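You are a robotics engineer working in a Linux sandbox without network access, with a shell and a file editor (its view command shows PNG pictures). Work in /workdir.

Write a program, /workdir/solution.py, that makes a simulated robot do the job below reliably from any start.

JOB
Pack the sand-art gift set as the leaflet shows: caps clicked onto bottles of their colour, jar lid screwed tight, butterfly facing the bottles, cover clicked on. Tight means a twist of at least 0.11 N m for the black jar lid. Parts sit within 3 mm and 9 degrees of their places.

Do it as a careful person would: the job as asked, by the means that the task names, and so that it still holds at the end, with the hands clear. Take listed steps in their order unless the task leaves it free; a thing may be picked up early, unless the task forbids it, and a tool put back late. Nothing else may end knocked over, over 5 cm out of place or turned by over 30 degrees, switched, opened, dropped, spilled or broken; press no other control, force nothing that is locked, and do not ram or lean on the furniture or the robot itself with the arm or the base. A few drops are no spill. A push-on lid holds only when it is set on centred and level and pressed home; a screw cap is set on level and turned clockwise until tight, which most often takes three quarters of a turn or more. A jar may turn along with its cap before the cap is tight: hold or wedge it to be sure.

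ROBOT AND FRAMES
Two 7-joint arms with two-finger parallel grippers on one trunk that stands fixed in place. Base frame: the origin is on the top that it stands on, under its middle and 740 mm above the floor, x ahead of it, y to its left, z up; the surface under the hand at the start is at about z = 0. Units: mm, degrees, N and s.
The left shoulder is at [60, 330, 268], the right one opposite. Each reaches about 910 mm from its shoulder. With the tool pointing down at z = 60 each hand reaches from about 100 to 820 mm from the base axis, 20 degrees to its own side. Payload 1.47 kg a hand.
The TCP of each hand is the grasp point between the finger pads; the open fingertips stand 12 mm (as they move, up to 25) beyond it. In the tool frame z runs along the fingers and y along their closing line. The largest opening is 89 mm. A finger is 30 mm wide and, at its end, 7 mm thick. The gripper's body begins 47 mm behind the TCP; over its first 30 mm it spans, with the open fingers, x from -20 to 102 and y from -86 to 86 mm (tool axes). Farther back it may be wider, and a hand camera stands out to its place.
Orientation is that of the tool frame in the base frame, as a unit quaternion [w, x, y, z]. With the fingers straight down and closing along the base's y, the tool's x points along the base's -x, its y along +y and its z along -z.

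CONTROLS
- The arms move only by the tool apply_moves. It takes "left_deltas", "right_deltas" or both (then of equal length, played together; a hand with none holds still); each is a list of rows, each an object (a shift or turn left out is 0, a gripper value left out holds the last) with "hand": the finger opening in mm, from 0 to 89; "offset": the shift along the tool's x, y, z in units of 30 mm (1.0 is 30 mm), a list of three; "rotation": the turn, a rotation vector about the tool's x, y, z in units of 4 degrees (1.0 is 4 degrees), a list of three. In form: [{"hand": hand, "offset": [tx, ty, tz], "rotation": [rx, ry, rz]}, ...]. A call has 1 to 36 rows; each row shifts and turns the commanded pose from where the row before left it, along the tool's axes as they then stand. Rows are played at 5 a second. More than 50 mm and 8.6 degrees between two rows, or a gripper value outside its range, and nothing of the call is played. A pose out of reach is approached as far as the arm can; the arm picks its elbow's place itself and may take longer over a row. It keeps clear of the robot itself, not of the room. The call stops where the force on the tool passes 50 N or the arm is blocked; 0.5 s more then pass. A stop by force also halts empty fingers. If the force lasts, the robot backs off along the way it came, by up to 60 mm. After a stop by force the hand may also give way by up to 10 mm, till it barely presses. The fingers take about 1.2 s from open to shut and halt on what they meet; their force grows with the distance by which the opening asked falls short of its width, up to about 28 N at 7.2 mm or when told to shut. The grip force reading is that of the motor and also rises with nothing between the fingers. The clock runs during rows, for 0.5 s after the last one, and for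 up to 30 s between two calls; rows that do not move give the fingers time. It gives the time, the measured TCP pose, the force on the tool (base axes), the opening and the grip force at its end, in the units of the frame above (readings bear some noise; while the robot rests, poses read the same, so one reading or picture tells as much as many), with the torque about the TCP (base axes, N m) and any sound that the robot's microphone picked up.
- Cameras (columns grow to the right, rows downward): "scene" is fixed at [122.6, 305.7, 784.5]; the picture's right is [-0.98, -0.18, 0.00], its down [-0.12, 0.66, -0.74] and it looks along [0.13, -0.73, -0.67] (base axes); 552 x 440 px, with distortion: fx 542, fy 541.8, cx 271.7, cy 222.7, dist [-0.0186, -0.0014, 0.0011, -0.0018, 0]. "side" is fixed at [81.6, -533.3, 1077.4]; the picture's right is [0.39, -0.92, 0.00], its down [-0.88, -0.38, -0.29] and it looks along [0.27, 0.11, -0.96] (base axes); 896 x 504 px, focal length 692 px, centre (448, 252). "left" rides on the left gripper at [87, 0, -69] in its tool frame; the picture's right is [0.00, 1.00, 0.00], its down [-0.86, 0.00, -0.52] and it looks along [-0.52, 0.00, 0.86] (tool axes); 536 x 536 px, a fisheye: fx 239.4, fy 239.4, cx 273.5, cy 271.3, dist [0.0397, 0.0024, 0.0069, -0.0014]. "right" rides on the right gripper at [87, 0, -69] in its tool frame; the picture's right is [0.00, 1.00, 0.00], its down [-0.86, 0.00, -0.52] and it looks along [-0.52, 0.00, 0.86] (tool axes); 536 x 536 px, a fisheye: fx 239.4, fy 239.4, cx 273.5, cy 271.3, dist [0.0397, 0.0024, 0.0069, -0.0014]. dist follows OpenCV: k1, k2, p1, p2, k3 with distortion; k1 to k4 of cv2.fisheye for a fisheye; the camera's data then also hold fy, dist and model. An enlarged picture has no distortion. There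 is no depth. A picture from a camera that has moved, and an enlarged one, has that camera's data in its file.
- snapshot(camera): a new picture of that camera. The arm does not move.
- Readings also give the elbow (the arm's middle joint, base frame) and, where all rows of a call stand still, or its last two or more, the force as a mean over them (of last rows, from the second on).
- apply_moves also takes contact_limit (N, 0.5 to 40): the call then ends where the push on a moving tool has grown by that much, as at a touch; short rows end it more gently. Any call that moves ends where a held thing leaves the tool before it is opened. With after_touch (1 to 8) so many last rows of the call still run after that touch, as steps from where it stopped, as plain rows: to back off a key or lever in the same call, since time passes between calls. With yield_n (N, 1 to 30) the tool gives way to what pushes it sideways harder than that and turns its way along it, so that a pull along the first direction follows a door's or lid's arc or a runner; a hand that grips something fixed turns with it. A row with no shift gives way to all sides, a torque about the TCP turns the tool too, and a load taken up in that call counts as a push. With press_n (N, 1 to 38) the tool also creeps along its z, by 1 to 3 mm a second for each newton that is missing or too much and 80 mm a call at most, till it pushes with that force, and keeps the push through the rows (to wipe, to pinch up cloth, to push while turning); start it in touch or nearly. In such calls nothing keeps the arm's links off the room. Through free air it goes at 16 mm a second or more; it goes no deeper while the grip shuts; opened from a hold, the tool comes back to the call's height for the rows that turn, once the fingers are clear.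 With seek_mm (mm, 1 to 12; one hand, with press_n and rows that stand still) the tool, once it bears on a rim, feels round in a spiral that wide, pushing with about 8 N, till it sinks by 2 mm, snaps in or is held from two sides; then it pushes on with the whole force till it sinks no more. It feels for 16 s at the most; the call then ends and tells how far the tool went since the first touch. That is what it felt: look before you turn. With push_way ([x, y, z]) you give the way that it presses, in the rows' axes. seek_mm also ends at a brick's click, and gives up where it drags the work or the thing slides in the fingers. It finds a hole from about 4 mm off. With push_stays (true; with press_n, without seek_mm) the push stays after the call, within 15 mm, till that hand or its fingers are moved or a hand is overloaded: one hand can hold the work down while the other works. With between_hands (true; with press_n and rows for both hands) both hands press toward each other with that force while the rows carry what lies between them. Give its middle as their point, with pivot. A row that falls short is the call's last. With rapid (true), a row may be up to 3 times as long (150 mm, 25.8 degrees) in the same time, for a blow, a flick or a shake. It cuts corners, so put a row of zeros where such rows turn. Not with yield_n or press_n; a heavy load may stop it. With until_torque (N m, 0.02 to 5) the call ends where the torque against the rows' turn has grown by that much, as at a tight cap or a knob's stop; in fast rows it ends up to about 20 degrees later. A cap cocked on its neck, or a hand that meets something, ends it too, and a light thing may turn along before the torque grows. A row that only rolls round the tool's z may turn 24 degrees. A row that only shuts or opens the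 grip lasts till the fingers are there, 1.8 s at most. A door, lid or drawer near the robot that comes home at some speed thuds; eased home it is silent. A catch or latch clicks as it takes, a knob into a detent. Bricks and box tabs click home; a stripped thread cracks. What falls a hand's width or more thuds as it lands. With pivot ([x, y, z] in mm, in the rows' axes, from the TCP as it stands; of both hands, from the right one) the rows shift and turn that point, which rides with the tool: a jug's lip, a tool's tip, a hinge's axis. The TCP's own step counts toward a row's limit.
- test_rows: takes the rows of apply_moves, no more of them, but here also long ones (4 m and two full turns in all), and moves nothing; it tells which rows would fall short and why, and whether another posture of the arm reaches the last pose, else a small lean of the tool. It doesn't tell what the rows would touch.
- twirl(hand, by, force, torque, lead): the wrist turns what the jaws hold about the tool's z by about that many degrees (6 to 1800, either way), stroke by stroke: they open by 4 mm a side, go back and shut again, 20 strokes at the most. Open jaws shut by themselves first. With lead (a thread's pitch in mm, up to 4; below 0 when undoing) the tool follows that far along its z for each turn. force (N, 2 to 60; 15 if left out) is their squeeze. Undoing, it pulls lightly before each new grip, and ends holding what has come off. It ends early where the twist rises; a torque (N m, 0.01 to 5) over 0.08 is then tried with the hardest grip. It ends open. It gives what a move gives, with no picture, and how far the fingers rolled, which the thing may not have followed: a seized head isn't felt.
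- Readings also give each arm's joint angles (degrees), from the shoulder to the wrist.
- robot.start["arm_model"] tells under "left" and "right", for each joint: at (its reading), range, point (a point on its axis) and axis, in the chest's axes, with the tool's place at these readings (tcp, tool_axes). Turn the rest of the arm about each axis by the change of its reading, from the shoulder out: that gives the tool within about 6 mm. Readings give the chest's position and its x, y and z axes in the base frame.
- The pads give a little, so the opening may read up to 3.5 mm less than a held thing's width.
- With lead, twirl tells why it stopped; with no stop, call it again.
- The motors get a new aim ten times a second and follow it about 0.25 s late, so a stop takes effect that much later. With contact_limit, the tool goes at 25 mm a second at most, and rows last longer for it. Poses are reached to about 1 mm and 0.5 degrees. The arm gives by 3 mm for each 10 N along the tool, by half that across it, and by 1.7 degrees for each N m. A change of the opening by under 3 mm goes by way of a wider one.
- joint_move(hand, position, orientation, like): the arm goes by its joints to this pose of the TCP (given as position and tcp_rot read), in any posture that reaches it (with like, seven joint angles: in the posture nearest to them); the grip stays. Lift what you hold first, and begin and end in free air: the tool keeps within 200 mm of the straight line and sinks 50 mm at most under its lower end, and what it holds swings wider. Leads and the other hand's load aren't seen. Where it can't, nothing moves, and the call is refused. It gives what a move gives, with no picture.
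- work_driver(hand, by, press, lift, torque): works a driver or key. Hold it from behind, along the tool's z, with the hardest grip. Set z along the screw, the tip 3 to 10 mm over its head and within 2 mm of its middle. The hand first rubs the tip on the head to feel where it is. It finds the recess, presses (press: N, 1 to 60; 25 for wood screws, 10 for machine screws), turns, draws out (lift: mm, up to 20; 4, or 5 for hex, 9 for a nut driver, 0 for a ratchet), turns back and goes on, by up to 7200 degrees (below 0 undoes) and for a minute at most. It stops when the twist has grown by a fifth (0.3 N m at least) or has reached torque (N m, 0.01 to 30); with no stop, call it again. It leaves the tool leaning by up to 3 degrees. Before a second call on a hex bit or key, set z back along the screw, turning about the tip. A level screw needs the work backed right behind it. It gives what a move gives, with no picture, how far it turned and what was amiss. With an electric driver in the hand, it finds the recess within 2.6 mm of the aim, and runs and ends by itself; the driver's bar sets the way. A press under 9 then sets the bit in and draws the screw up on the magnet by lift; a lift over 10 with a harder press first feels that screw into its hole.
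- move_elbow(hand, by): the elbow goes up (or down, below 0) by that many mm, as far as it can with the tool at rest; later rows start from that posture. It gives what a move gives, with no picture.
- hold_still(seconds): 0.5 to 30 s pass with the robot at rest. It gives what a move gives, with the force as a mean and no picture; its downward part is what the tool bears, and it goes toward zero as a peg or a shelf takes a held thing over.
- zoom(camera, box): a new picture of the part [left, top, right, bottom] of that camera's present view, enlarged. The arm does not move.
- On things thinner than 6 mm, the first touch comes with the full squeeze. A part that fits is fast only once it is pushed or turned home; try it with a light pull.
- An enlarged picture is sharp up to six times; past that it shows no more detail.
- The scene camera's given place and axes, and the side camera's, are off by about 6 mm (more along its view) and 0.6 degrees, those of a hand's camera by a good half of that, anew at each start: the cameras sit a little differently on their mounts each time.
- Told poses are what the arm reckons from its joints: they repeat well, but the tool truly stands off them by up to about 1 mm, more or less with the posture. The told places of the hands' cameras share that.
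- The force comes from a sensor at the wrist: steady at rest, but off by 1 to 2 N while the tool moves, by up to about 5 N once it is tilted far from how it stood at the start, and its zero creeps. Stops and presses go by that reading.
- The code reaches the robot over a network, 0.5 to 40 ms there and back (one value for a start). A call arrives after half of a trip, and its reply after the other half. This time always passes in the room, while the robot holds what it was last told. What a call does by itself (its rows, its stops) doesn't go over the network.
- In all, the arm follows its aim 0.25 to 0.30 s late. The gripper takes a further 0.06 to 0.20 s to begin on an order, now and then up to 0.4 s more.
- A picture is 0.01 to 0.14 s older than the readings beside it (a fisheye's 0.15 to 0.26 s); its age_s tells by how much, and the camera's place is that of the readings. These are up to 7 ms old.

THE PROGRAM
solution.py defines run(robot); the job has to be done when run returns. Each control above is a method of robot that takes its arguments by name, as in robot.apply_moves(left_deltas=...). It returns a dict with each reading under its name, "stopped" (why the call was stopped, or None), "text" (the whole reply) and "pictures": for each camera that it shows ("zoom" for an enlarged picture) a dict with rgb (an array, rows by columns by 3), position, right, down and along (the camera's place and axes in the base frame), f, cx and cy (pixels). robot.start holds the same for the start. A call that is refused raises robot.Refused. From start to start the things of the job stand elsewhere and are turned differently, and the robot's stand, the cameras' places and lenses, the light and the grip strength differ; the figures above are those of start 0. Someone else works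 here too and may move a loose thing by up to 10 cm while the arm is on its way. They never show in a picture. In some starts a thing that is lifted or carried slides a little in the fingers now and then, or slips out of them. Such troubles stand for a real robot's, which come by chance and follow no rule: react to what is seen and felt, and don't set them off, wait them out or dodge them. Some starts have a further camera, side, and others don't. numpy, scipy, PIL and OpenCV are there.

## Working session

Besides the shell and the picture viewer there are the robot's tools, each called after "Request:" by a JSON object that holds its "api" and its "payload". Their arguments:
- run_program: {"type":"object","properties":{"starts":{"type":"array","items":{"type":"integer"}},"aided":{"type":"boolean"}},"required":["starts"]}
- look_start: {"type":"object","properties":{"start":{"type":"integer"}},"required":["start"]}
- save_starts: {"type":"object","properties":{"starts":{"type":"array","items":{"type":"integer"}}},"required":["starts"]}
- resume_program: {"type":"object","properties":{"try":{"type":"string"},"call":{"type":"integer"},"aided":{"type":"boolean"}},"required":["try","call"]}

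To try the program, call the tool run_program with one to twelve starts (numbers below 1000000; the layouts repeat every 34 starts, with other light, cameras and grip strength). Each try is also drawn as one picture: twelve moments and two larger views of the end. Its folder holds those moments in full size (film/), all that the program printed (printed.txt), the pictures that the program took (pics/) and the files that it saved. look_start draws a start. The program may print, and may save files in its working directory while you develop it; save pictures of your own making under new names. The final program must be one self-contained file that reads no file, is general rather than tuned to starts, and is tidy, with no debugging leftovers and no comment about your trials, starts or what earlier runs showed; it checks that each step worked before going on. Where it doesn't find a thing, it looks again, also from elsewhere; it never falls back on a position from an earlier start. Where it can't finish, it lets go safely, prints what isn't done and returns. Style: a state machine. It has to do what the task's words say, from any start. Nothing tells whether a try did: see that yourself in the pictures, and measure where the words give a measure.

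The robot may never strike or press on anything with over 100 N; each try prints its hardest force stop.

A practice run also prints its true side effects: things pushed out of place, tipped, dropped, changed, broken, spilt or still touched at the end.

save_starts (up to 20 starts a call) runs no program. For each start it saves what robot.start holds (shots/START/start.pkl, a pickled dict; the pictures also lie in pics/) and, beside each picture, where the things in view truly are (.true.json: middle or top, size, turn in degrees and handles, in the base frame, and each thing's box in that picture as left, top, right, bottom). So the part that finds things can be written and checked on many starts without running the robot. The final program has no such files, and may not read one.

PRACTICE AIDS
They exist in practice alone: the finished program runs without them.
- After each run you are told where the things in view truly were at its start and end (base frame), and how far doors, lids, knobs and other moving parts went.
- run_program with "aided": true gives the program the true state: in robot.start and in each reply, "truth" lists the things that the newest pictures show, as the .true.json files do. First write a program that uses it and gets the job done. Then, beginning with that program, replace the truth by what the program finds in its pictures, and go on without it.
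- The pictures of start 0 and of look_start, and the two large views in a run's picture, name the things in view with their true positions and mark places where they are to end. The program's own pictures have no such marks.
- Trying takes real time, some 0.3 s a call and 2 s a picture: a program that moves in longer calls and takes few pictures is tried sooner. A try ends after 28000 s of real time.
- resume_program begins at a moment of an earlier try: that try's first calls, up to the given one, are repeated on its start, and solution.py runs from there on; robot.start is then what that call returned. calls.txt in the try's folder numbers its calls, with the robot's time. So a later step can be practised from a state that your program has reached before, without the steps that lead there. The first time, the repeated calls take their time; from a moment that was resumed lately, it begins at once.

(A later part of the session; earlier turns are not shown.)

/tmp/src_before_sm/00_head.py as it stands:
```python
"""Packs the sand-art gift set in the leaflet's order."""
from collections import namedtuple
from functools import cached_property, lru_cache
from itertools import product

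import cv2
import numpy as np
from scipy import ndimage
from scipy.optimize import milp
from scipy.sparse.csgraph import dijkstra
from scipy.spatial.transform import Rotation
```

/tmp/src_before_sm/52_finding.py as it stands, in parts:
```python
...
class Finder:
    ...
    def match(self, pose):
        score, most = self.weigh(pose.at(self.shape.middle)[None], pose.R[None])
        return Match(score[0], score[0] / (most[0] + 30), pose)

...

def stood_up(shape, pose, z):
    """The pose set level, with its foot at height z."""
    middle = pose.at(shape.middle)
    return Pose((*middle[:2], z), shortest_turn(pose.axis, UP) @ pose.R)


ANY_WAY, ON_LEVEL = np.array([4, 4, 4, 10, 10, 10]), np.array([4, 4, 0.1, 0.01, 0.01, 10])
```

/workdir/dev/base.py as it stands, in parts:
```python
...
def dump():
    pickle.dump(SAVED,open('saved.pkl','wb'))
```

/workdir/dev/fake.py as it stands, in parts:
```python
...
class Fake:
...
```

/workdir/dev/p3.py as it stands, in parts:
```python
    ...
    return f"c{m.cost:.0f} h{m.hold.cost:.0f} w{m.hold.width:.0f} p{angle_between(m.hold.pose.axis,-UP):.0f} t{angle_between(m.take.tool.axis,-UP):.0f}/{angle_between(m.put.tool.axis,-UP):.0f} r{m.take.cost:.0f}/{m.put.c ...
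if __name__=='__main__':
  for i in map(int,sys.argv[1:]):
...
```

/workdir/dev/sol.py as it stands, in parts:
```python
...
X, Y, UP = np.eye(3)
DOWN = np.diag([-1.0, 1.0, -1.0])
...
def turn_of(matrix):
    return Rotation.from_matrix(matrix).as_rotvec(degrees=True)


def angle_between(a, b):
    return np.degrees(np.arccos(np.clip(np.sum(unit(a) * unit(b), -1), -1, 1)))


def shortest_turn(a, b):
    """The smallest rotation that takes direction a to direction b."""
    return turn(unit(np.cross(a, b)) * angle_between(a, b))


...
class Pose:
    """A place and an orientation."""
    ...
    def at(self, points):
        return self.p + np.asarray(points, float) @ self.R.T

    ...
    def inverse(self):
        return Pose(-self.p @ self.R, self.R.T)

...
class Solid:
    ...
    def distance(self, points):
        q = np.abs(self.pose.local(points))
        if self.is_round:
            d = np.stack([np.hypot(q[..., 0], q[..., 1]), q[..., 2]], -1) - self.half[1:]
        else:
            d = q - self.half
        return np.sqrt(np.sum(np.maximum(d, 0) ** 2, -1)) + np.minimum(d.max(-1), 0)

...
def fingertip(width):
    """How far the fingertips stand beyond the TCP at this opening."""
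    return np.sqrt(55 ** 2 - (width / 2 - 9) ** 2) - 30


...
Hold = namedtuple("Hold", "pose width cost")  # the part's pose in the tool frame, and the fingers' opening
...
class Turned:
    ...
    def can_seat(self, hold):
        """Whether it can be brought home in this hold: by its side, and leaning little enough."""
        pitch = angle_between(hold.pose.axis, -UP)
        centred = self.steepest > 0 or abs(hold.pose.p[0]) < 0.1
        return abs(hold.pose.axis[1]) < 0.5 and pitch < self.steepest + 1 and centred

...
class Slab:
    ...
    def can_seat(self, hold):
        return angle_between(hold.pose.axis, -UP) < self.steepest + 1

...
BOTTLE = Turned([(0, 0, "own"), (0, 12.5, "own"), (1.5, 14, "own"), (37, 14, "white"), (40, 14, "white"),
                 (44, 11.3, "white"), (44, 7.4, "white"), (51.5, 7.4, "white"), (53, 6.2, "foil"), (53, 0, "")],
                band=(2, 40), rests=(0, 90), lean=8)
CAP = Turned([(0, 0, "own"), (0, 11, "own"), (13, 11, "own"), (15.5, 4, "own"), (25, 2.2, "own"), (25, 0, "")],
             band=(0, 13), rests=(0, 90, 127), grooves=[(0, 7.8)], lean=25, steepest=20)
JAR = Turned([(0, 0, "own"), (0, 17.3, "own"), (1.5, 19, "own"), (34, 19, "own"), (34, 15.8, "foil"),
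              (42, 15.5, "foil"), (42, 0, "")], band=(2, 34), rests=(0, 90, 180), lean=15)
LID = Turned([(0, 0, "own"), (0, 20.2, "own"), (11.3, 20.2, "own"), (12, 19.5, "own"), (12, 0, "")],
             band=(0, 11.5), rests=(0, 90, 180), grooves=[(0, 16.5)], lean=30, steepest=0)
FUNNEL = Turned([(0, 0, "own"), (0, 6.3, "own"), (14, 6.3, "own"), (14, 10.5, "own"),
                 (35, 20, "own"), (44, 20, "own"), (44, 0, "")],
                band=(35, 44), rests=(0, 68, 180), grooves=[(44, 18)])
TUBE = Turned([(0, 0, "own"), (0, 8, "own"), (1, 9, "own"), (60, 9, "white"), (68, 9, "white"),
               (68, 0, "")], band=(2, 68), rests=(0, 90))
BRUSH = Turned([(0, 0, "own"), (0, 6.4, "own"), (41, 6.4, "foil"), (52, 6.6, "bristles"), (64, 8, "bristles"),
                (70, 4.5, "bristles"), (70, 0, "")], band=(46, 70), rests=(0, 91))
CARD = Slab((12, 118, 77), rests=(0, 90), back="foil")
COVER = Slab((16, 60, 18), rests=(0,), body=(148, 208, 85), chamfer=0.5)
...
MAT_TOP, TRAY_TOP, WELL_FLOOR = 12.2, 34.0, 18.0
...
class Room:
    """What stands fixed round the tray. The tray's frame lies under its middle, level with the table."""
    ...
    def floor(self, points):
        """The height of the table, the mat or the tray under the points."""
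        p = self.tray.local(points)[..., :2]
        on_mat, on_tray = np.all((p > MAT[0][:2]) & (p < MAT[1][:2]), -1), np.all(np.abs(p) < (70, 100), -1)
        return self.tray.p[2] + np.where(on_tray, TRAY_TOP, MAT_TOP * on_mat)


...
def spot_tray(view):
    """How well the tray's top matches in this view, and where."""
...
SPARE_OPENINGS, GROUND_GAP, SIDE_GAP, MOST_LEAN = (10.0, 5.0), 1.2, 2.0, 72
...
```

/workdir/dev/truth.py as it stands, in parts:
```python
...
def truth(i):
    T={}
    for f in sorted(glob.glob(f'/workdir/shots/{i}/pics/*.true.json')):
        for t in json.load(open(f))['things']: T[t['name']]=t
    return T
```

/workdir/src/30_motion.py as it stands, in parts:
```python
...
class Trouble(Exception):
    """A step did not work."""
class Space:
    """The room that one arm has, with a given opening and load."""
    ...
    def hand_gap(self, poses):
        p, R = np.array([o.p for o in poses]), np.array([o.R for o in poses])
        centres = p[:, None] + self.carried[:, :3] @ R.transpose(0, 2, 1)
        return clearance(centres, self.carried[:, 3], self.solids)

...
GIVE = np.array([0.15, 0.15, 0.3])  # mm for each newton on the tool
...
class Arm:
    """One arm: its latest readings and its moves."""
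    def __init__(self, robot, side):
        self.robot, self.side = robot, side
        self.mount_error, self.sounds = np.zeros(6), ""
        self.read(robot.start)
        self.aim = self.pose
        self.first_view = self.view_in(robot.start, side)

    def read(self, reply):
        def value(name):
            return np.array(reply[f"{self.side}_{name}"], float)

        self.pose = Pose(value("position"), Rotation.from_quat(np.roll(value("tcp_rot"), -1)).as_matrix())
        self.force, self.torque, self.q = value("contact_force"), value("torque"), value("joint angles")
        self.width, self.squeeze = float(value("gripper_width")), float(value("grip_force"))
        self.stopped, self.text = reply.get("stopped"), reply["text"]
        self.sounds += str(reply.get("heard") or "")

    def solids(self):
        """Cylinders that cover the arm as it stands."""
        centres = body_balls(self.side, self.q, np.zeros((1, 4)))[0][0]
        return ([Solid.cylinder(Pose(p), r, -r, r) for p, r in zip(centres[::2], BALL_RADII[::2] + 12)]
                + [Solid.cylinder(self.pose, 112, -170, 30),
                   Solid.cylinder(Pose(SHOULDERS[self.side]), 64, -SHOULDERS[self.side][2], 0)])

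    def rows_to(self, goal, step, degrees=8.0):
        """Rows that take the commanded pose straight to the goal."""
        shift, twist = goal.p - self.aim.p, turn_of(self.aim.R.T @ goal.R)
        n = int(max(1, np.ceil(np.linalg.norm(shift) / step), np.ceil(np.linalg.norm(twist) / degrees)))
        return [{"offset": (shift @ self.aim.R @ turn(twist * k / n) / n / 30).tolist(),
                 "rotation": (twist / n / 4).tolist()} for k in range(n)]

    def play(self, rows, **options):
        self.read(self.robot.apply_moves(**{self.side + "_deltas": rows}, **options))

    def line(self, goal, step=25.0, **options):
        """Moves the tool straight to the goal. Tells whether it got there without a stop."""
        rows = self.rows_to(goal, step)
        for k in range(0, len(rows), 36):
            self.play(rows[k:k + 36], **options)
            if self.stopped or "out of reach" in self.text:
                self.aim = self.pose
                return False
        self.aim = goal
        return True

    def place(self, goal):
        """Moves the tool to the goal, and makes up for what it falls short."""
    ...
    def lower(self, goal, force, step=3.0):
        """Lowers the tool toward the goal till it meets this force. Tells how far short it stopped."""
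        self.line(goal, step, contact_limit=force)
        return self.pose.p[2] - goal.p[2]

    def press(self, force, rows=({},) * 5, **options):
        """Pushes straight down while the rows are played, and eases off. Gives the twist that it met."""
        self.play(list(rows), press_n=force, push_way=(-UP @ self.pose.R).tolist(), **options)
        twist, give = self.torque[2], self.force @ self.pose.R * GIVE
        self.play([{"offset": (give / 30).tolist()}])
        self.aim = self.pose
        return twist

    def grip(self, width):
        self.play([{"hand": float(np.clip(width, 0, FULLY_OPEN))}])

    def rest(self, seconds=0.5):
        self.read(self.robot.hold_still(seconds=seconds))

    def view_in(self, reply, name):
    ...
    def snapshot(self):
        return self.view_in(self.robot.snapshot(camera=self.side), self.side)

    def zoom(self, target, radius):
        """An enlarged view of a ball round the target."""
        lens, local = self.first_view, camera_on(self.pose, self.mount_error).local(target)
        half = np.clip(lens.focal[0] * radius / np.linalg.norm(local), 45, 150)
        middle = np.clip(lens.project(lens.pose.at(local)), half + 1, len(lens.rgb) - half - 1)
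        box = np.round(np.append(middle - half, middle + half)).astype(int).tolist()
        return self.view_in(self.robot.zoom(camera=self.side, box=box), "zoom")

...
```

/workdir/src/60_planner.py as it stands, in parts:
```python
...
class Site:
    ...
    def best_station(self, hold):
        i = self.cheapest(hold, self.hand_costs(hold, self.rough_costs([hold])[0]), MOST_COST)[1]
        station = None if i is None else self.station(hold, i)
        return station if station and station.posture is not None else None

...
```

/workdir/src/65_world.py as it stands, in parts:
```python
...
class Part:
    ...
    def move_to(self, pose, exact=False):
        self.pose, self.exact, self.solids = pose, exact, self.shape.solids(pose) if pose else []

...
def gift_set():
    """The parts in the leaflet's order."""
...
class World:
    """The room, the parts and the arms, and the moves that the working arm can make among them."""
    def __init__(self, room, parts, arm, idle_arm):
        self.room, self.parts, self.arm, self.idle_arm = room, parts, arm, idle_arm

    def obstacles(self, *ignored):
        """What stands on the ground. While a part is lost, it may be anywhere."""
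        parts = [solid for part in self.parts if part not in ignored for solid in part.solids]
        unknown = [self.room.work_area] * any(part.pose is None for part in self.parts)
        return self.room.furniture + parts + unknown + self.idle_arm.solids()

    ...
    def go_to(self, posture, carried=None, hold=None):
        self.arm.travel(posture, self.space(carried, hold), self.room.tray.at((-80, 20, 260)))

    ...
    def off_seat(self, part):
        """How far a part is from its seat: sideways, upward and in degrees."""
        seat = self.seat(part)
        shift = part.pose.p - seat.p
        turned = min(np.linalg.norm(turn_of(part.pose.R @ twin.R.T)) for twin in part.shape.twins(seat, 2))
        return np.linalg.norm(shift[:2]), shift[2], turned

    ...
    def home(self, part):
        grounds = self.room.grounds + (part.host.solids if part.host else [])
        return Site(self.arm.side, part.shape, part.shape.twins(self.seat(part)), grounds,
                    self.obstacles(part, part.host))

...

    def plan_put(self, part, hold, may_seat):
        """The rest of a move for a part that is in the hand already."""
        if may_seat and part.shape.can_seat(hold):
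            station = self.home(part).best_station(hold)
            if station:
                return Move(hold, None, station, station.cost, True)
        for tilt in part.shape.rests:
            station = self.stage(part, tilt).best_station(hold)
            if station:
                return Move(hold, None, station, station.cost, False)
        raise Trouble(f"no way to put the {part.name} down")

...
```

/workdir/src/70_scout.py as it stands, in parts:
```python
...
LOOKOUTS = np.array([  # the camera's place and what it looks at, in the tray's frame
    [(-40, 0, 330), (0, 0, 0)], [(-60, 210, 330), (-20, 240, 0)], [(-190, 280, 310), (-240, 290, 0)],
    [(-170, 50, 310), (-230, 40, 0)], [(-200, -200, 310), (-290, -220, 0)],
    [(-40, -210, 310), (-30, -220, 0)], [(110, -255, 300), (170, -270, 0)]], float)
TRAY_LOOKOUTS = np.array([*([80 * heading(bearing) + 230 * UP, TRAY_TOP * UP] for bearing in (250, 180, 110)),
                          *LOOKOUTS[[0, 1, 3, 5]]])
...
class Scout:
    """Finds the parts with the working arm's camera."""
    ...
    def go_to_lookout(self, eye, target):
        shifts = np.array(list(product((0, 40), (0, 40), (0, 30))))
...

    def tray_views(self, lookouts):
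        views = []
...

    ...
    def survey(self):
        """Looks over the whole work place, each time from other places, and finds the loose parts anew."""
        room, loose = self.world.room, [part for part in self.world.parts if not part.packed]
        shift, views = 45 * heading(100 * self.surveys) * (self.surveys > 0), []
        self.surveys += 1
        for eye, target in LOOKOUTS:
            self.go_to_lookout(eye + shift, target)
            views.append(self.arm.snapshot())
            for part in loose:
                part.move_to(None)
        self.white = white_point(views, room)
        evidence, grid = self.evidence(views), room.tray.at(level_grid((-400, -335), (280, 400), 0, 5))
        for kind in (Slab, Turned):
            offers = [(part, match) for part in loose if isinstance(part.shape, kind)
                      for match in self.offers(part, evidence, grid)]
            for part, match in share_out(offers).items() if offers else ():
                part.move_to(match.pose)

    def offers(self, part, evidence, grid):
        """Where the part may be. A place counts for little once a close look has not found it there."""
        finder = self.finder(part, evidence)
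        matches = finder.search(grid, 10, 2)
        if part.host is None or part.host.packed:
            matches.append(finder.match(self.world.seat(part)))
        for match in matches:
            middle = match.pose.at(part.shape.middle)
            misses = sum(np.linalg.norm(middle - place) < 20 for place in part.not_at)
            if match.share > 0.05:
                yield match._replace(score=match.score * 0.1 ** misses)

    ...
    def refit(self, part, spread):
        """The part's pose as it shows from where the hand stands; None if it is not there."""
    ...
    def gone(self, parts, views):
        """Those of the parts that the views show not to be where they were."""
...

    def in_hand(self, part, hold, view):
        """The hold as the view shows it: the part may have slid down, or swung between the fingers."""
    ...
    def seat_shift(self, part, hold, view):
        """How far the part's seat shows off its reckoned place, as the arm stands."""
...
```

```bash
cd /workdir && python3 - <<'EOF'
def sub(path, old, new, count=1):
    s=open(path).read()
    assert old in s, (path, old)
    open(path,'w').write(s.replace(old,new,count))
sub('src/65_world.py','''        self.room, self.parts, self.arm, self.idle_arm = room, parts, arm, idle_arm
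''','''        self.room, self.parts, self.arm, self.idle_arm = room, parts, arm, idle_arm
        self.surveyed = False
''')
sub('src/65_world.py','''        """What stands on the ground. While a part is lost, it may be anywhere."""
''','''        """What stands on the ground. Till a survey is complete, the parts may be anywhere."""
''')
sub('src/65_world.py','unknown = [self.room.work_area] * any(part.pose is None for part in self.parts)','unknown = [] if self.surveyed else [self.room.work_area]')
sub('src/70_scout.py','''            for part in loose:
                part.move_to(None)
''','''            self.world.surveyed = False
        for part in loose:
            part.move_to(None)
''')
sub('src/70_scout.py','''                part.move_to(match.pose)

''','''                part.move_to(match.pose)
        self.world.surveyed = True

''')
s=open('src/30_motion.py').read()
a=s.index('    def press(self, force'); b=s.index('    def grip(self, width):')
s=s[:a]+'''    def press(self, force, rows=({},) * 5, **options):
        """Pushes straight down with this force while the rows are played."""
        self.play(list(rows), press_n=force, push_way=(-UP @ self.pose.R).tolist(), **options)

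    def ease(self):
        """Takes the push off after a press."""
        self.play([{"offset": ((self.force - self.free_force) @ self.pose.R * GIVE / 30).tolist()}])
        self.aim = self.pose

    def tare(self):
        self.rest()
        self.free_force, self.free_torque = self.force, self.torque

'''+s[b:]
s=s.replace('''        self.aim = self.pose
        self.first_view''','''        self.aim, self.free_force, self.free_torque = self.pose, self.force, self.torque
        self.first_view''')
open('src/30_motion.py','w').write(s)
EOF
cat > src/80_job.py <<'EOF'
# ---------------------------------------------------------------- the job

State = Enum("State", "FIND_TRAY CALIBRATE SURVEY CHOOSE AUDIT INSPECT PLAN APPROACH TAKE CARRY SET_DOWN INSERT "
                      "CLICK RELEASE SCREW CHECK RECOVER FINISH DONE")
PARKED = np.array([-45, -10, 0, 110, 0, 80, -135.0])
MOST_TRIES, MOST_TROUBLES = 10, 8
ENTRY_DEPTH = {CAP: 9, LID: 8}  # how far a part goes down over its host; the others go into the tray
LOOSE_HEIGHT = {CAP: 3, LID: 4, COVER: 3}  # how far it stands above its seat till it is fastened
CLICK_FORCES = {CAP: (14, 19), COVER: (14, 22, 30, 38)}
LID_PITCH, TIGHT = 3.0, 0.165
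FROM_ABOVE = Hold(Pose((0, 0, fingertip(40.4) + 1.5), DOWN).inverse(), 40.4, 0)


class Job:
    """The state machine. Each state is a method that does one step, checks it and names the next state."""

    def __init__(self, robot):
        self.robot, self.arm, self.idle_arm = robot, Arm(robot, "right"), Arm(robot, "left")
        self.parts, self.world, self.scout = gift_set(), None, None
        self.part = self.move = self.hold = None
        self.troubles, self.audited = 0, False

    def run(self):
        state = State.FIND_TRAY
        while state is not State.DONE:
            note("state", self.part, None, state=state.name)
            try:
                state = getattr(self, state.name.lower())()
            except (Trouble, self.robot.Refused) as trouble:
                print(f"{state.name}, {self.part.name if self.part else 'start'}: {trouble}")
                self.troubles += 1
                state = (State.DONE if state is State.FINISH else
                         State.RECOVER if self.troubles < MOST_TROUBLES else State.FINISH)
        left = [part.name for part in self.parts if not part.packed]
        print("Not done: " + ", ".join(left) if left else "The gift set is packed.")

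    # ---- getting to know the place

    def find_tray(self):
        views = [self.arm.first_view, self.idle_arm.first_view]
        for shift in (-120, -120, 360, None):
            score, tray = max(map(spot_tray, views), key=lambda pair: pair[0])
            note("tray", None, tray, score=score)
            if score > 0.45:
                self.world = World(Room(tray), self.parts, self.arm, self.idle_arm)
                self.scout = Scout(self.world)
                return State.CALIBRATE
            if shift:
                self.idle_arm.line(self.idle_arm.aim + shift * Y, contact_limit=8)
                self.idle_arm.rest()
                views = [self.idle_arm.snapshot()]
        print("The tray is nowhere to be seen.")
        return State.DONE

    def calibrate(self):
        """Parks the idle arm, and measures the tray's place and how the camera sits on the working hand."""
        World(self.world.room, self.parts, self.idle_arm, self.arm).go_to(PARKED)
        self.arm.grip(0)
        views = self.scout.tray_views(TRAY_LOOKOUTS)
        mount_error, tray, share = calibrate(views, spot_tray(views[1])[1])
        note("calibrated", None, tray, share=share, error=mount_error)
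        if share < 0.4:
            raise Trouble("the tray's holes do not show clearly")
        self.arm.mount_error, self.world.room = mount_error, Room(tray)
        return State.SURVEY

    def survey(self):
        self.arm.grip(0)
        for _ in range(3):
            self.scout.survey()
            note("survey", None, None, parts=self.parts)
            if all(part.pose for part in self.parts):
                break
        return State.CHOOSE

    def choose(self):
        part = next((part for part in self.parts if not part.packed), None)
        if part is not self.part:
            self.part, self.troubles = part, 0
        if part is None or part.tries >= MOST_TRIES:
            return State.FINISH
        if part.pose is None:
            raise Trouble("not found")
        return State.AUDIT if part.shape is COVER and not self.audited else State.INSPECT

    def audit(self):
        """Makes sure that everything is still in its place before the cover goes on."""
        missing = self.scout.gone([part for part in self.parts if part.packed], self.scout.tray_views(TRAY_LOOKOUTS[:3]))
        for part in missing:
            part.packed = False
        self.audited = True
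        return State.CHOOSE

    # ---- taking a part

    def inspect(self):
        part = self.part
        part.tries += 1
        if not self.scout.inspect(part):
            raise Trouble("not where it was seen")
        if part.host is None or part.host.packed:
            sideways, above, turned = self.world.off_seat(part)
            if sideways < 2.5 and turned < 7 and above < LOOSE_HEIGHT.get(part.shape, 0) + 2.5:
                if part.shape not in LOOSE_HEIGHT or part.fastened and above < 1.5:
                    return self.packed()
                if part.shape is LID:
                    return State.SCREW
        return State.PLAN

    def plan(self):
        """Chooses a move, and looks closely at the parts that the hand will pass narrowly."""
        for _ in self.parts:
            self.move = self.world.plan(self.part)
            doubtful = self.world.doubtful(self.part, self.move)
            note("plan", self.part, None, move=self.move, doubtful=doubtful and doubtful.name)
            if doubtful is None:
                break
            if not self.scout.inspect(doubtful):
                raise Trouble(f"the {doubtful.name} is not where it was seen")
        if self.move is None:
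            raise Trouble("no way to take it")
        return State.APPROACH

    def approach(self):
        """Goes to just above the part, and makes sure that it and its neighbours have not been moved."""
        part, take = self.part, self.move.take
        self.arm.grip(take.opening)
        self.world.go_to(take.posture)
        pose = self.scout.refit(part, SLIGHTLY)
        if pose is None:
            raise Trouble("no longer there")
        near = [other for other in self.parts if other.pose and other is not part and not other.packed
                and np.linalg.norm(other.middle - part.middle) < 220]
        for other in self.scout.gone(near, [self.arm.snapshot()]) if near and self.troubles < 3 else ():
            raise Trouble(f"the {other.name} is no longer there")
        self.move = self.move._replace(take=take._replace(tool=pose @ part.pose.inverse() @ take.tool))
        part.move_to(pose, exact=True)
        return State.TAKE

    def take(self):
        take = self.move.take
        self.grasp(take.tool, self.move.hold)
        self.hold = self.move.hold._replace(width=self.arm.width) if self.is_skewed() else self.move.hold
        self.arm.line(take.tool + take.lift * UP, 12)
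        self.check_hold()
        return State.CARRY

    def is_skewed(self):
        return False

    def grasp(self, tool, hold):
        self.arm.place(tool + 36 * UP)
        if self.arm.lower(tool, 7, step=5) > 2.5:
            raise Trouble("the fingers met something on their way down")
        self.arm.grip(0)
        self.arm.rest()
        note("grasp", self.part, tool @ hold.pose, width=self.arm.width, wanted=hold.width, force=self.arm.force)
        if not -4 < self.arm.width - hold.width < 3 or self.arm.width < 2:
            self.arm.grip(hold.width + SPARE_OPENINGS[1])
            raise Trouble("the fingers did not close on it")

    def is_held(self):
        return self.hold is not None and self.arm.width > max(self.hold.width - 5, 2)

    def check_hold(self):
        self.arm.rest()
        if not self.is_held():
            raise Trouble("it slipped out of the fingers")

    # ---- putting it down

    def look_at_hold(self):
        """Measures how the part sits in the fingers, in a view that also shows what is below it."""
        self.check_hold()
        middle = (self.arm.pose @ self.hold.pose).at(self.part.shape.middle)
        view = self.arm.zoom(middle - 10 * UP, self.part.shape.size + 28)
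        self.hold = self.scout.in_hand(self.part, self.hold, view)
        return view

    def put_pose(self):
        return self.move.put.part @ self.hold.pose.inverse()

    def carry(self):
        self.world.go_to(self.move.put.posture, self.part, self.hold)
        self.look_at_hold()
        change = self.move.put.tool.inverse() @ self.put_pose()
        if np.linalg.norm(change.p) > 5 or np.linalg.norm(turn_of(change.R)) > 5:
            print(f"The {self.part.name} has slid in the fingers.")
            self.move = self.world.plan_put(self.part, self.hold, self.move.seats)
            return State.CARRY
        return State.INSERT if self.move.seats else State.SET_DOWN

    def set_down(self):
        part, tool = self.part, self.put_pose()
        self.arm.place(tool + 20 * UP)
        if self.arm.lower(tool + -5 * UP, 3, step=2) > 17:
            raise Trouble("something is in the way")
        pose = self.move.put.part
        if pose.tilt <= part.shape.lean + 1:
            pose = Pose(np.append(pose.p[:2], self.world.room.floor(pose.p)), shortest_turn(pose.axis, UP) @ pose.R)
        part.move_to(pose)
        part.staged = True
        return State.RELEASE

    def insert(self):
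        """Lines the part up just above its seat and lowers it in; feels for the way in if it bears on the rim."""
        part, arm = self.part, self.arm
        hover = (ENTRY_DEPTH.get(part.shape, TRAY_TOP - WELL_FLOOR) + 7) * UP
        arm.place(self.put_pose() + hover)
        view = self.look_at_hold()
        tool = self.put_pose() + self.scout.seat_shift(part, self.hold, view)
        arm.place(tool + hover)
        arm.tare()
        allowed = LOOSE_HEIGHT.get(part.shape, 1) + 2.5
        short = arm.lower(tool + -4 * UP, 6, step=2.5) - 4
        note("insert", part, arm.pose @ self.hold.pose, short=short, force=arm.force - arm.free_force, sounds=arm.sounds)
        if short > allowed:
            arm.press(10, seek_mm=4)
            short = arm.pose.p[2] - tool.p[2]
            note("seek", part, arm.pose @ self.hold.pose, short=short, text=arm.stopped)
            arm.ease()
        self.check_hold()
        if short > allowed:
            raise Trouble("it does not go in")
        part.move_to(self.move.put.part + LOOSE_HEIGHT[LID] * (part.shape is LID) * UP, exact=True)
        return State.CLICK if part.shape in CLICK_FORCES else State.RELEASE

    def click(self):
        """Presses a cap or the cover home, harder till it is heard to click."""
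        for force in CLICK_FORCES[self.part.shape]:
            self.arm.press(force)
            note("click", self.part, self.arm.pose @ self.hold.pose, force=self.arm.force - self.arm.free_force, sounds=self.arm.sounds)
            self.part.fastened = "snap" in self.arm.sounds or "click" in self.arm.sounds
            if self.part.fastened:
                break
        self.arm.ease()
        return State.RELEASE

    def release(self):
        self.let_go(self.move.put)
        if not self.move.seats:
            return State.CHOOSE
        return State.SCREW if self.part.shape is LID else State.CHECK

    def let_go(self, station):
        self.arm.grip(station.opening)
        self.hold, self.arm.sounds = None, ""
        if self.arm.width < station.opening - 3:
            self.arm.rest()
        if not self.arm.line(self.arm.aim + station.lift * UP, 15):
            raise Trouble("the hand does not come free")

    def screw(self):
        """Turns the lid on in strokes, pressing down all the while so that the jar stays still."""
        lid, arm = self.part, self.arm
        station = self.world.home(lid).best_station(FROM_ABOVE)
        if station is None:
            raise Trouble("no room to turn it")
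        arm.grip(station.opening)
        self.world.go_to(station.posture)
        pose = self.scout.refit(lid, SLIGHTLY)
        if pose is None:
            raise Trouble("it is not on the jar")
        arm.tare()
        start = Pose(pose.p, station.part.R) @ FROM_ABOVE.pose.inverse()
        self.grasp(start, FROM_ABOVE)
        turned, forces = 0.0, [8, 20, 24, 28, 32]
        while forces and turned < 1500 and not lid.fastened:
            stroke, before = (150 if forces[0] == 8 else 45), arm.pose
            rows = [{"rotation": [0, 0, stroke / 15 / 4]}] * 15 + [{}] * 3
            arm.press(forces[0], [{}] * 3 + rows, until_torque=0.07 if forces[0] == 8 else 0.22)
            twist = arm.torque[2] - arm.free_torque[2]
            turned += turn_of(before.R.T @ arm.pose.R)[2]
            note("stroke", lid, None, press=forces[0], turned=turned, twist=twist, force=arm.force, dz=arm.pose.p - start.p, q7=arm.q[6], stop=bool(arm.stopped))
            lid.fastened = twist > TIGHT
            if arm.stopped or twist > 0.05:
                forces.pop(0)
            arm.ease()
            if not lid.fastened:
                arm.grip(station.opening)
                arm.aim = arm.pose
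                arm.line(Pose(start.p - min(turned / 360 * LID_PITCH, 4) * UP, start.R), degrees=20)
                arm.grip(0)
        lid.move_to(self.world.seat(lid), exact=True)
        self.let_go(station)
        return State.CHECK

    def check(self):
        """Looks whether the part sits at its seat. In doubt, it is inspected from all sides."""
        part = self.part
        pose = self.scout.refit(part, IN_SEAT)
        if pose is None or pose is part.pose or part.shape in LOOSE_HEIGHT and not part.fastened:
            return State.INSPECT
        part.move_to(pose, exact=True)
        sideways, above, turned = self.world.off_seat(part)
        return self.packed() if sideways < 2.2 and abs(above) < 1.5 and turned < 6 else State.INSPECT

    def packed(self):
        part, seat = self.part, self.world.seat(self.part)
        part.move_to(seat + np.clip((part.pose.p - seat.p) * [1, 1, 0], -0.6, 0.6), exact=True)
        part.packed = True
        note("packed", part, part.pose)
        return State.CHOOSE

    # ---- when something goes wrong, and the end

    def recover(self):
        """Backs away upward. What is still in the hand is put down, and then everything is looked at again."""
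        if self.world.room.floor(self.arm.pose.p) + 150 > self.arm.pose.p[2]:
            self.arm.line(self.arm.aim + 45 * UP, 8, contact_limit=10)
        if self.is_held():
            self.move = self.world.plan_put(self.part, self.hold, False)
            return State.CARRY
        self.hold = None
        return State.SURVEY if self.arm.mount_error.any() else State.CALIBRATE

    def finish(self):
        """Lets go of whatever is in the hand, low down, and takes the hand clear."""
        if self.is_held():
            self.arm.lower(self.arm.aim + -self.arm.aim.p[2] * UP, 4)
            self.arm.grip(self.hold.width + SPARE_OPENINGS[0])
            self.arm.line(self.arm.aim + 60 * UP)
        self.scout.go_to_lookout(*LOOKOUTS[3])
        return State.DONE


def run(robot):
    Job(robot).run()
EOF
python3 - <<'EOF'
def sub(path, old, new, count=1):
    s=open(path).read()
    assert old in s, (path, old)
    open(path,'w').write(s.replace(old,new,count))
sub('/workdir/src/00_head.py','from functools','from enum import Enum\nfrom functools')
sub('/workdir/src/52_finding.py','ANY_WAY, ON_LEVEL = np.array([4, 4, 4, 10, 10, 10]), np.array([4, 4, 0.1, 0.01, 0.01, 10])','''ANY_WAY, ON_LEVEL = (4, 4, 4, 10, 10, 10), (4, 4, 0.1, 0.01, 0.01, 10)  # how far a fit may shift and turn a part
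SLIGHTLY, IN_SEAT = (1.5, 1.5, 0.1, 0.01, 0.01, 2), (0.5, 0.5, 3, 1, 1, 2)''')
s=open('/workdir/src/52_finding.py').read()
a=s.index('def stood_up'); b=s.index('ANY_WAY, ON_LEVEL')
open('/workdir/src/52_finding.py','w').write(s[:a]+s[b:])
sub('/workdir/src/30_motion.py','''    def line(self, goal, step=25.0, **options):''','''    def line(self, goal, step=25.0, degrees=8.0, **options):''')
sub('/workdir/src/30_motion.py','rows = self.rows_to(goal, step)','rows = self.rows_to(goal, step, degrees)')
sub('/workdir/src/30_motion.py','def rows_to(self, goal, step, degrees=8.0):','def rows_to(self, goal, step, degrees):')
sub('/workdir/src/65_world.py','''    def plan_put(self''','''    def doubtful(self, part, move):
        """A part whose place is known only roughly, and which the move passes narrowly or which may bar it."""
        for other in self.parts:
            if other is not part and other.pose and not other.exact:
                if move is None:
                    if other.solids[-1].distance(part.middle) < 80:
                        return other
                    continue
                tools = [station.tool + lift * UP for station in (move.take, move.put) for lift in (0, 20, 40)]
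                if Space(self.arm.side, other.solids, move.take.opening).hand_gap(tools).min() < 11:
                    return other
        return None

    def plan_put(self''')
EOF
cat > dev/build.py <<'EOF'
import glob,sys,re
def source(notes=True):
    s='\n\n'.join(open(f).read().rstrip('\n')+'\n' for f in sorted(glob.glob('/workdir/src/*.py')))
    s=s.replace('Rotation\n\n\n# ---','Rotation\n\n# ---',1)
    return s if notes else ''.join(l for l in s.splitlines(True) if not l.lstrip().startswith('note('))
if __name__=='__main__':
    open('/workdir/dev/sol.py','w').write(source()+'\n\ndef note(*a,**k): pass\n')
    if len(sys.argv)>1:
        s=source('final' not in sys.argv)
        for f in sys.argv[1:]:
            if f!='final': s+='\n\n'+open(f).read()
        open('/workdir/solution.py','w').write(s)
EOF
cat > dev/log.py <<'EOF'
import pickle, time, traceback
np.set_printoptions(precision=2,suppress=True,linewidth=200)
SHOTS=[]; LOG=open('log.txt','w'); SPY=None; T0=time.process_time()
def key(n):
    w=n.split(); return w[0]+' '+w[-1] if w[-1] in('bottle','cap') else 'card' if 'card' in n else w[-1]
class Spy:
    def __init__(s,robot): s.robot=robot; s.truth={}; s.n=0; s.pics=0; s.state=''; s.note(robot.start)
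    def note(s,r):
        for t in r.get('truth') or []: s.truth[key(t['name'])]=dict(t,at=s.n)
        if 'right_position' in r: s.last=r
    def __getattr__(s,n):
        a=getattr(s.robot,n)
        if n in('start','Refused'): return a
        def f(**k):
            s.n+=1
            try: r=a(**k)
            except s.robot.Refused as e: log(f'    !! {n} refused: {e}'); raise
            s.note(r)
            if r.get('heard'): log(f'    !! heard {r["heard"]} in {n}')
            if r.get('stopped') and 'changed by as much' not in r['stopped']: log(f'    !! {n} stopped: {r["stopped"][:260]}')
            if n in('zoom','snapshot'):
                c=k['camera']; s.pics+=1; pic=dict(list(r['pictures'].values())[0]); pic['rgb']=cv2.imencode('.png',pic['rgb'])[1]
                SHOTS.append(dict(tag=s.state,n=s.n,pic=pic,p=s.last[c+'_position'],width=s.last[c+'_gripper_width'],truth=r.get('truth')))
            return r
        return f
def log(s): LOG.write(s+'\n'); LOG.flush()
def fmt(v):
    if isinstance(v,(float,np.floating)): return f'{v:.2f}'
    if isinstance(v,Move): return f"c{v.cost:.0f} h{v.hold.cost:.0f} w{v.hold.width:.0f} p{angle_between(v.hold.pose.axis,-UP):.0f} t{angle_between(v.take.tool.axis,-UP):.0f}/{angle_between(v.put.tool.axis,-UP):.0f} r{v.take.cost:.0f}/{v.put.cost:.0f} lift{v.take.lift:.0f}/{v.put.lift:.0f} open{v.take.opening:.0f} {'seat' if v.seats else 'stage%.0f'%v.put.part.tilt+str((v.put.part.p-JOB.world.room.tray.p).round())}"
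    return str(v)
def versus(part,pose):
    t=SPY.truth.get(part.name)
    if not t: return ''
    c=pose.at(part.shape.middle if part.shape is not COVER else (0,0,51.5))
    return f" err{(c-t['centre']).round(1)} tilt {pose.tilt:.0f}/{t['tilt']}"+('' if SPY.n-t['at']<2 else ' (old)')
def note(tag,part,pose,**k):
    if tag=='state':
        SPY.state=k['state']+' '+(part.name if part else ''); log(f"[{SPY.n} p{SPY.pics} t{SPY.last['time_s']:.0f} cpu{time.process_time()-T0:.0f}] {SPY.state}"); return
    if tag=='survey':
        for p in k['parts']:
            if not p.packed: log(f'    {p.name} '+(f'{(p.middle-JOB.world.room.tray.p).round()}'+versus(p,p.pose) if p.pose else 'NOT FOUND'))
        return
    s=f'  {tag}'+(f' {part.name}' if part and not SPY.state.endswith(part.name) else '')
    if pose: s+=versus(part,pose) or f' {pose.p.round(1)} tilt {pose.tilt:.0f}' if part else f' {pose.p} {turn_of(pose.R)}'
    log(s+' '+' '.join(f'{a}={fmt(v)}' for a,v in k.items()))
_print=print
def print(*a): _print(*a); log('>>> '+' '.join(map(str,a)))
def run(robot):
    global SPY,JOB
    SPY=Spy(robot); JOB=Job(SPY)
    try: JOB.run()
    except Exception: log(traceback.format_exc()); raise
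    finally:
        w=JOB.world
        pickle.dump(dict(shots=SHOTS,e=JOB.arm.mount_error,tray=(w.room.tray.p,w.room.tray.R),white=JOB.scout.white,poses={p.name:(p.pose.p,p.pose.R,p.packed) for p in JOB.parts if p.pose}),open('saved.pkl','wb'))
EOF
python3 dev/build.py dev/log.py && python3 - <<'EOF'
import sys; sys.path.insert(0,'/workdir/dev')
from lib import *
from fake import Fake
import sol,time
out=[]
for i in range(34):
    rb=Fake(i,vars(sol)); out.append([round(float(spot_tray(Arm(rb,s).first_view)[0]),2) for s in('left','right')])
print(out)
t=time.time(); print([ (len(s.holds),sum(s.can_seat(h) for h in s.holds)) for s in(BOTTLE,CAP,JAR,LID,FUNNEL,TUBE,BRUSH,CARD,COVER)],time.time()-t, sum(h.width<7 for h in CAP.holds))
EOF
```

```text
[[0.87, 0.37], [0.88, 0.87], [0.9, 0.9], [0.89, 0.87], [0.83, 0.83], [0.91, 0.84], [0.88, 0.81], [0.87, 0.39], [0.84, 0.86], [0.87, 0.88], [0.85, 0.89], [0.89, 0.9], [0.88, 0.89], [0.9, 0.83], [0.88, 0.89], [0.9, 0.88], [0.87, 0.89], [0.88, 0.81], [0.9, 0.87], [0.88, 0.88], [0.87, 0.82], [0.6, 0.4], [0.88, 0.88], [0.89, 0.36], [0.89, 0.85], [0.56, 0.35], [0.87, 0.85], [0.89, 0.86], [0.88, 0.85], [0.86, 0.81], [0.84, 0.86], [0.89, 0.86], [0.86, 0.89], [0.89, 0.83]]
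[(3960, np.int64(1162)), (6183, np.int64(734)), (3425, np.int64(1043)), (5416, np.int64(932)), (3718, np.int64(1939)), (6301, np.int64(2069)), (3127, np.int64(1433)), (18, np.int64(10)), (18, np.int64(10))] 2.931272506713867 338
```

Request:
{"api": "run_program", "payload": {"starts": [2,5], "aided": true}}

```text
start 2: the program ran to its end; ended at 892 s after 653 calls; force stops 0; side effects: none; picture: runs/025_start2/film.png
truly, at the start (base frame, mm): red sand bottle middle [533.0, -540.0, 27.0], turned 55.0 degrees; yellow sand bottle middle [540.0, -632.0, 27.0], turned -104.0 degrees; green sand bottle middle [162.0, -518.0, 27.0], turned -130.0 degrees; blue sand bottle middle [310.0, -477.0, 39.0], turned -160.0 degrees; pink sand bottle middle [190.0, -587.0, 27.0], turned -46.0 degrees; glitter jar middle [475.0, -476.0, 33.0], turned 113.0 degrees; orange funnel middle [221.0, -410.0, 34.0], turned 15.0 degrees; stick tube middle [300.0, -209.0, 46.0], turned -156.0 degrees; teal brush middle [271.0, -325.0, 47.0], turned -90.0 degrees; butterfly card pack middle [271.0, -55.0, 51.0], turned -90.0 degrees; red nozzle cap middle [477.0, -623.0, 25.0], turned 78.0 degrees; yellow nozzle cap middle [278.0, -425.0, 25.0], turned 112.0 degrees; green nozzle cap middle [295.0, -373.0, 25.0], turned 4.0 degrees; blue nozzle cap middle [402.0, -498.0, 25.0], turned -166.0 degrees; pink nozzle cap middle [225.0, -298.0, 25.0], turned -87.0 degrees; black jar lid middle [422.0, -575.0, 18.0], turned 56.0 degrees
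truly, at the end (base frame, mm): red sand bottle middle [435.0, -237.0, 45.0], turned -12.0 degrees; yellow sand bottle middle [437.0, -274.0, 45.0], turned 68.0 degrees; green sand bottle middle [436.0, -313.0, 45.0], turned -36.0 degrees; blue sand bottle middle [436.0, -351.0, 45.0], turned -79.0 degrees; pink sand bottle middle [436.0, -389.0, 45.0], turned -157.0 degrees; glitter jar middle [475.0, -476.0, 33.0], turned 113.0 degrees; orange funnel middle [221.0, -410.0, 34.0], turned 15.0 degrees; stick tube middle [300.0, -209.0, 46.0], turned -156.0 degrees; teal brush middle [271.0, -325.0, 47.0], turned -90.0 degrees; butterfly card pack middle [271.0, -55.0, 51.0], turned -90.0 degrees; red nozzle cap middle [477.0, -623.0, 25.0], turned 78.0 degrees; yellow nozzle cap middle [278.0, -425.0, 25.0], turned 112.0 degrees; green nozzle cap middle [295.0, -373.0, 25.0], turned 4.0 degrees; blue nozzle cap middle [402.0, -498.0, 25.0], turned -166.0 degrees; pink nozzle cap middle [225.0, -298.0, 25.0], turned -87.0 degrees; black jar lid middle [422.0, -575.0, 18.0], turned 56.0 degrees
APPROACH, green bottle: no longer there
INSPECT, pink bottle: not where it was seen
INSPECT, pink bottle: not where it was seen
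INSPECT, pink bottle: not where it was seen
INSPECT, pink bottle: not where it was seen
INSPECT, pink bottle: not where it was seen
INSPECT, pink bottle: not where it was seen
CHOOSE, pink bottle: not found
INSPECT, pink bottle: not where it was seen
Not done: pink bottle, red cap, yellow cap, green cap, blue cap, pink cap, jar, lid, funnel, tube, brush, card, cover

start 5: the program ran to its end; ended at 993 s after 805 calls; force stops 0; side effects: none; picture: runs/025_start5/film.png
truly, at the start (base frame, mm): red sand bottle middle [303.0, -351.0, 39.0], turned 93.0 degrees; yellow sand bottle middle [272.0, -305.0, 39.0], turned 102.0 degrees; green sand bottle middle [462.0, -369.0, 39.0], turned 28.0 degrees; blue sand bottle middle [401.0, -503.0, 39.0], turned -167.0 degrees; pink sand bottle middle [457.0, -507.0, 39.0], turned -14.0 degrees; glitter jar middle [561.0, -463.0, 21.0], turned -13.0 degrees; orange funnel middle [209.0, 7.0, 34.0], turned 143.0 degrees; stick tube middle [190.0, -438.0, 34.0], turned -144.0 degrees; teal brush middle [271.0, -225.0, 47.0], turned -90.0 degrees; butterfly card pack middle [271.0, 45.0, 51.0], turned -90.0 degrees; red nozzle cap middle [311.0, -245.0, 25.0], turned 80.0 degrees; yellow nozzle cap middle [330.0, -494.0, 25.0], turned 111.0 degrees; green nozzle cap middle [212.0, -173.0, 25.0], turned -76.0 degrees; blue nozzle cap middle [512.0, -459.0, 25.0], turned 10.0 degrees; pink nozzle cap middle [178.0, -387.0, 13.0], turned -86.0 degrees; black jar lid middle [214.0, -505.0, 18.0], turned -88.0 degrees
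truly, at the end (base frame, mm): red sand bottle middle [437.0, -136.0, 45.0], turned 136.0 degrees; yellow sand bottle middle [438.0, -175.0, 45.0], turned 150.0 degrees; green sand bottle middle [437.0, -213.0, 45.0], turned 106.0 degrees; blue sand bottle middle [437.0, -251.0, 45.0], turned -170.0 degrees; pink sand bottle middle [438.0, -288.0, 45.0], turned 14.0 degrees; glitter jar middle [378.0, -141.0, 39.0], turned -168.0 degrees; orange funnel middle [209.0, 7.0, 34.0], turned 143.0 degrees; stick tube middle [190.0, -438.0, 34.0], turned -144.0 degrees; teal brush middle [271.0, -225.0, 47.0], turned -90.0 degrees; butterfly card pack middle [271.0, 45.0, 51.0], turned -90.0 degrees; red nozzle cap middle [437.0, -136.0, 75.0], turned 1.0 degrees; yellow nozzle cap middle [438.0, -175.0, 75.0], turned -84.0 degrees; green nozzle cap middle [437.0, -213.0, 75.0], turned -22.0 degrees; blue nozzle cap middle [437.0, -251.0, 75.0], turned 96.0 degrees; pink nozzle cap middle [438.0, -288.0, 75.0], turned -10.0 degrees; black jar lid middle [378.0, -141.0, 58.0], turned -2.0 degrees
SCREW, lid: row 1 steps farther than a row can; nothing moved
INSPECT, lid: not where it was seen
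INSPECT, lid: not where it was seen
INSPECT, lid: not where it was seen
SCREW, lid: row 1 steps farther than a row can; nothing moved
INSPECT, lid: not where it was seen
INSPECT, lid: not where it was seen
PLAN, lid: no way to take it
Not done: lid, funnel, tube, brush, card, cover
```

```bash
cd /workdir; cat > dev/brief.sh <<'EOF'
#!/bin/bash
# condensed log: drops state lines and survey listings
grep -v -E '^\[|^    [a-z ]+ \[|  gone|  settled' "$@" | cut -c1-190
EOF
chmod +x dev/brief.sh; head -75 runs/025_start2/log.txt | cut -c1-200; echo ...; grep -n -A22 'INSERT pink bottle' runs/025_start2/log.txt | cut -c1-200 | head -40
```

```text
[0 p0 t0 cpu0] FIND_TRAY 
  tray [ 412. -304.    0.] [0. 0. 0.] score=0.90
[0 p0 t0 cpu0] CALIBRATE 
  calibrated [ 416.4  -312.88   -0.1 ] [ 0.    0.   -0.01] share=0.70 error=[-3.95  0.39 -0.22 -0.06 -0.14  0.15]
[26 p7 t33 cpu1] SURVEY 
    red bottle [ 117. -226.   26.] err[ 0.9  1.5 -0.6] tilt 0/0
    yellow bottle [ 125. -318.   26.] err[ 1.2  1.3 -0.6] tilt 0/0
    green bottle [-255. -204.   26.] err[-0.9  1.6 -0.6] tilt 0/0
    blue bottle [-106. -164.   39.] err[-0.   0.5 -0.4] tilt 0/0
    pink bottle [-228. -274.   26.] err[-1.2  0.6 -0.6] tilt 0/0
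    red cap [  62. -310.   26.] err[1.5 0.1 1.1] tilt 8/0
    yellow cap [-138. -112.   25.] err[ 0.2 -0.1 -0.4] tilt 0/0
    green cap [-121.  -60.   25.] err[ 0.4  0.3 -0.4] tilt 0/0
    blue cap [ -14. -185.   25.] err[-0.1 -0.2 -0.4] tilt 0/0
    pink cap [-191.   15.   25.] err[ 0.   0.3 -0.4] tilt 0/0
    jar [  59. -163.   33.] err[0.8 0.3 0.1] tilt 0/0
    lid [   7. -263.   18.] err[ 0.9 -0.8  0.1] tilt 180/0
    funnel [-195.  -97.   34.] err[ 0.3 -0.3  0.1] tilt 0/0
    tube [-117.  105.   46.] err[-0.4  1.3  0.1] tilt 0/0
    brush [-145.  -12.   47.] err[0.3 0.4 0.1] tilt 0/0
    card [-146.  260.   51.] err[-0.1  2.6 -0.4] tilt 0/0
    cover [  5. 246. 106.]
[48 p14 t54 cpu14] CHOOSE 
[48 p14 t54 cpu14] INSPECT red bottle
  inspect err[ 0.2  0.2 -0.5] tilt 0/0 edges=0.73 paint=0.75
  settled err[ 0.2  0.2 -0.6] tilt 0/0 
[56 p16 t78 cpu15] PLAN red bottle
  plan move=c40 h5 w28 p0 t0/0 r15/7 lift50/50 open38 seat doubtful=cover
  inspect cover [420.4 -66.2  12.2] tilt 1 edges=0.86 paint=0.98
  settled cover [421.3 -66.4  12.1] tilt 0 
  plan move=c40 h5 w28 p0 t0/0 r15/7 lift50/50 open38 seat doubtful=None
[62 p18 t88 cpu16] APPROACH red bottle
  refit err[ 0.2 -0.3 -0.5] tilt 0/0 edges=0.87 paint=0.76 shift=[-0.02 -0.55  0.04]
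  gone shares={'yellow bottle': 0.66, 'red cap': 0.9, 'blue cap': 0.9, 'jar': 0.53, 'lid': 0.9}
[68 p20 t96 cpu17] TAKE red bottle
  grasp err[ 0.2 -0.3 -0.5] tilt 0/0 width=27.50 wanted=28 force=[-0.2  0.3  0.1]
[75 p20 t105 cpu17] CARRY red bottle
  in hand err[ 0.3 -0.  -0.4] tilt 0/0 share=0.94 x=[0.16 0.06 0.08 0.15 0.02]
[79 p21 t110 cpu17] INSERT red bottle
  in hand err[ 0.1  0.6 -0.6] tilt 0/0 share=0.87 x=[ 0.13 -0.03 -0.01  0.23  0.08]
  seat share=0.98 x=[-0.04  0.07]
  insert err[-0.6  0.1 -1.1] tilt 0/0 short=-0.47 force=[0.  0.  1.1] sounds=
[88 p22 t120 cpu17] RELEASE red bottle
[90 p22 t122 cpu17] CHECK red bottle
  refit err[ 0.9 -0.3 -0.1] tilt 0/0 edges=0.73 paint=0.22 shift=[-0.54 -0.47  0.53]
  packed err[ 1.1 -0.3 -0.6] tilt 0/0 
[92 p23 t123 cpu18] CHOOSE red bottle
[92 p23 t123 cpu18] INSPECT yellow bottle
  inspect err[ 0.2  0.2 -0.6] tilt 0/0 edges=0.84 paint=0.52
  settled err[ 0.2  0.2 -0.6] tilt 0/0 
[100 p25 t132 cpu19] PLAN yellow bottle
  plan move=c86 h24 w28 p20 t20/20 r18/11 lift40/60 open38 seat doubtful=None
[100 p25 t132 cpu19] APPROACH yellow bottle
  refit err[-0.   0.3 -0.5] tilt 0/0 edges=0.89 paint=0.91 shift=[-0.2   0.06  0.05]
  gone shares={'red cap': 0.89, 'blue cap': 0.0, 'jar': 0.0, 'lid': 0.94}
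[107 p27 t143 cpu20] TAKE yellow bottle
  grasp err[ 1.   0.3 -0.5] tilt 0/0 width=28.10 wanted=28 force=[-0.5  0.4  0.1]
[114 p27 t152 cpu20] CARRY yellow bottle
  in hand err[ 0.1 -0.3 -0.6] tilt 0/0 share=0.96 x=[-0.14  0.02  0.08 -0.03  0.01]
[118 p28 t158 cpu20] INSERT yellow bottle
  in hand err[-0.3  0.4 -0.5] tilt 0/0 share=0.84 x=[ 0.02 -0.06  0.03  0.08 -0.01]
  seat share=1.00 x=[-0.2  -0.32]
  insert err[-0.3 -0.4 -0.5] tilt 0/0 short=0.09 force=[ 0.  -0.2  1.4] sounds=
[127 p29 t167 cpu20] RELEASE yellow bottle
[129 p29 t170 cpu20] CHECK yellow bottle
  refit err[-0.4 -0.7 -0.2] tilt 0/0 edges=0.79 paint=0.29 shift=[0.2  0.17 0.38]
  packed err[-0.4 -0.5 -0.6] tilt 0/0 
[131 p30 t171 cpu20] CHOOSE yellow bottle
[131 p30 t171 cpu20] INSPECT green bottle
  inspect err[ 0.9 -0.1 -0.3] tilt 0/0 edges=0.65 paint=0.59
  settled err[ 0.8 -0.1 -0.4] tilt 0/0 
[137 p32 t179 cpu21] PLAN green bottle
  plan move=c53 h5 w28 p0 t0/0 r28/8 lift50/60 open38 seat doubtful=None
[137 p32 t179 cpu22] APPROACH green bottle
  refit err[ 0.2  0.3 -0.4] tilt 0/0 edges=0.68 paint=-0.15 shift=[-0.58  0.37  0.  ]
...
149:[259 p59 t326 cpu42] INSERT pink bottle
150-  in hand err[-0.1  0.1 -0.5] tilt 0/0 share=0.85 x=[-0.13  0.23  0.04  0.12 -0.02]
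151-  seat share=0.92 x=[-0.05 -0.25]
152-  insert err[-0.   0.3 -0.8] tilt 0/0 short=-0.16 force=[-0.5  0.3  1.3] sounds=
153-[268 p60 t336 cpu42] RELEASE pink bottle
154-[270 p60 t338 cpu42] CHECK pink bottle
155-  refit err[ 0.1 -0.4 -0.3] tilt 0/0 edges=0.79 paint=-0.43 shift=[-0.27 -0.52  0.29]
156-[272 p61 t340 cpu42] INSPECT pink bottle
157-  inspect err[ 0.2 -0.7 -0.8] tilt 0/0 edges=0.71 paint=-0.02
158->>> INSPECT, pink bottle: not where it was seen
159-[278 p63 t346 cpu43] RECOVER pink bottle
160-[279 p63 t348 cpu43] SURVEY pink bottle
161-    pink bottle [ 23. -53.  55.] err[ 3.5 23.5  9.9] tilt 27/0
162-    red cap [  62. -311.   25.] err[ 1.1 -0.4 -0.4] tilt 0/0
163-    yellow cap [-138. -112.   25.] err[ 0.2 -0.3 -0.4] tilt 0/0
164-    green cap [-121.  -60.   25.] err[ 0.3  0.1 -0.4] tilt 0/0
165-    blue cap [ -14. -186.   25.] err[ 0.1 -0.5 -0.4] tilt 0/0
166-    pink cap [-191.   15.   25.] err[ 0.  -0.2 -0.4] tilt 0/0
167-    jar [  59. -163.   33.] err[0.2 0.1 0.1] tilt 0/0
168-    lid [   6. -263.   18.] err[ 0.5 -0.5  0.1] tilt 180/0
169-    funnel [-196.  -98.   34.] err[-0.4 -0.4  0.1] tilt 0/0
170-    tube [-117.  104.   46.] err[-0.1  0.5  0.1] tilt 0/0
171-    brush [-145.  -12.   47.] err[ 0.6 -0.   0.1] tilt 0/0
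```

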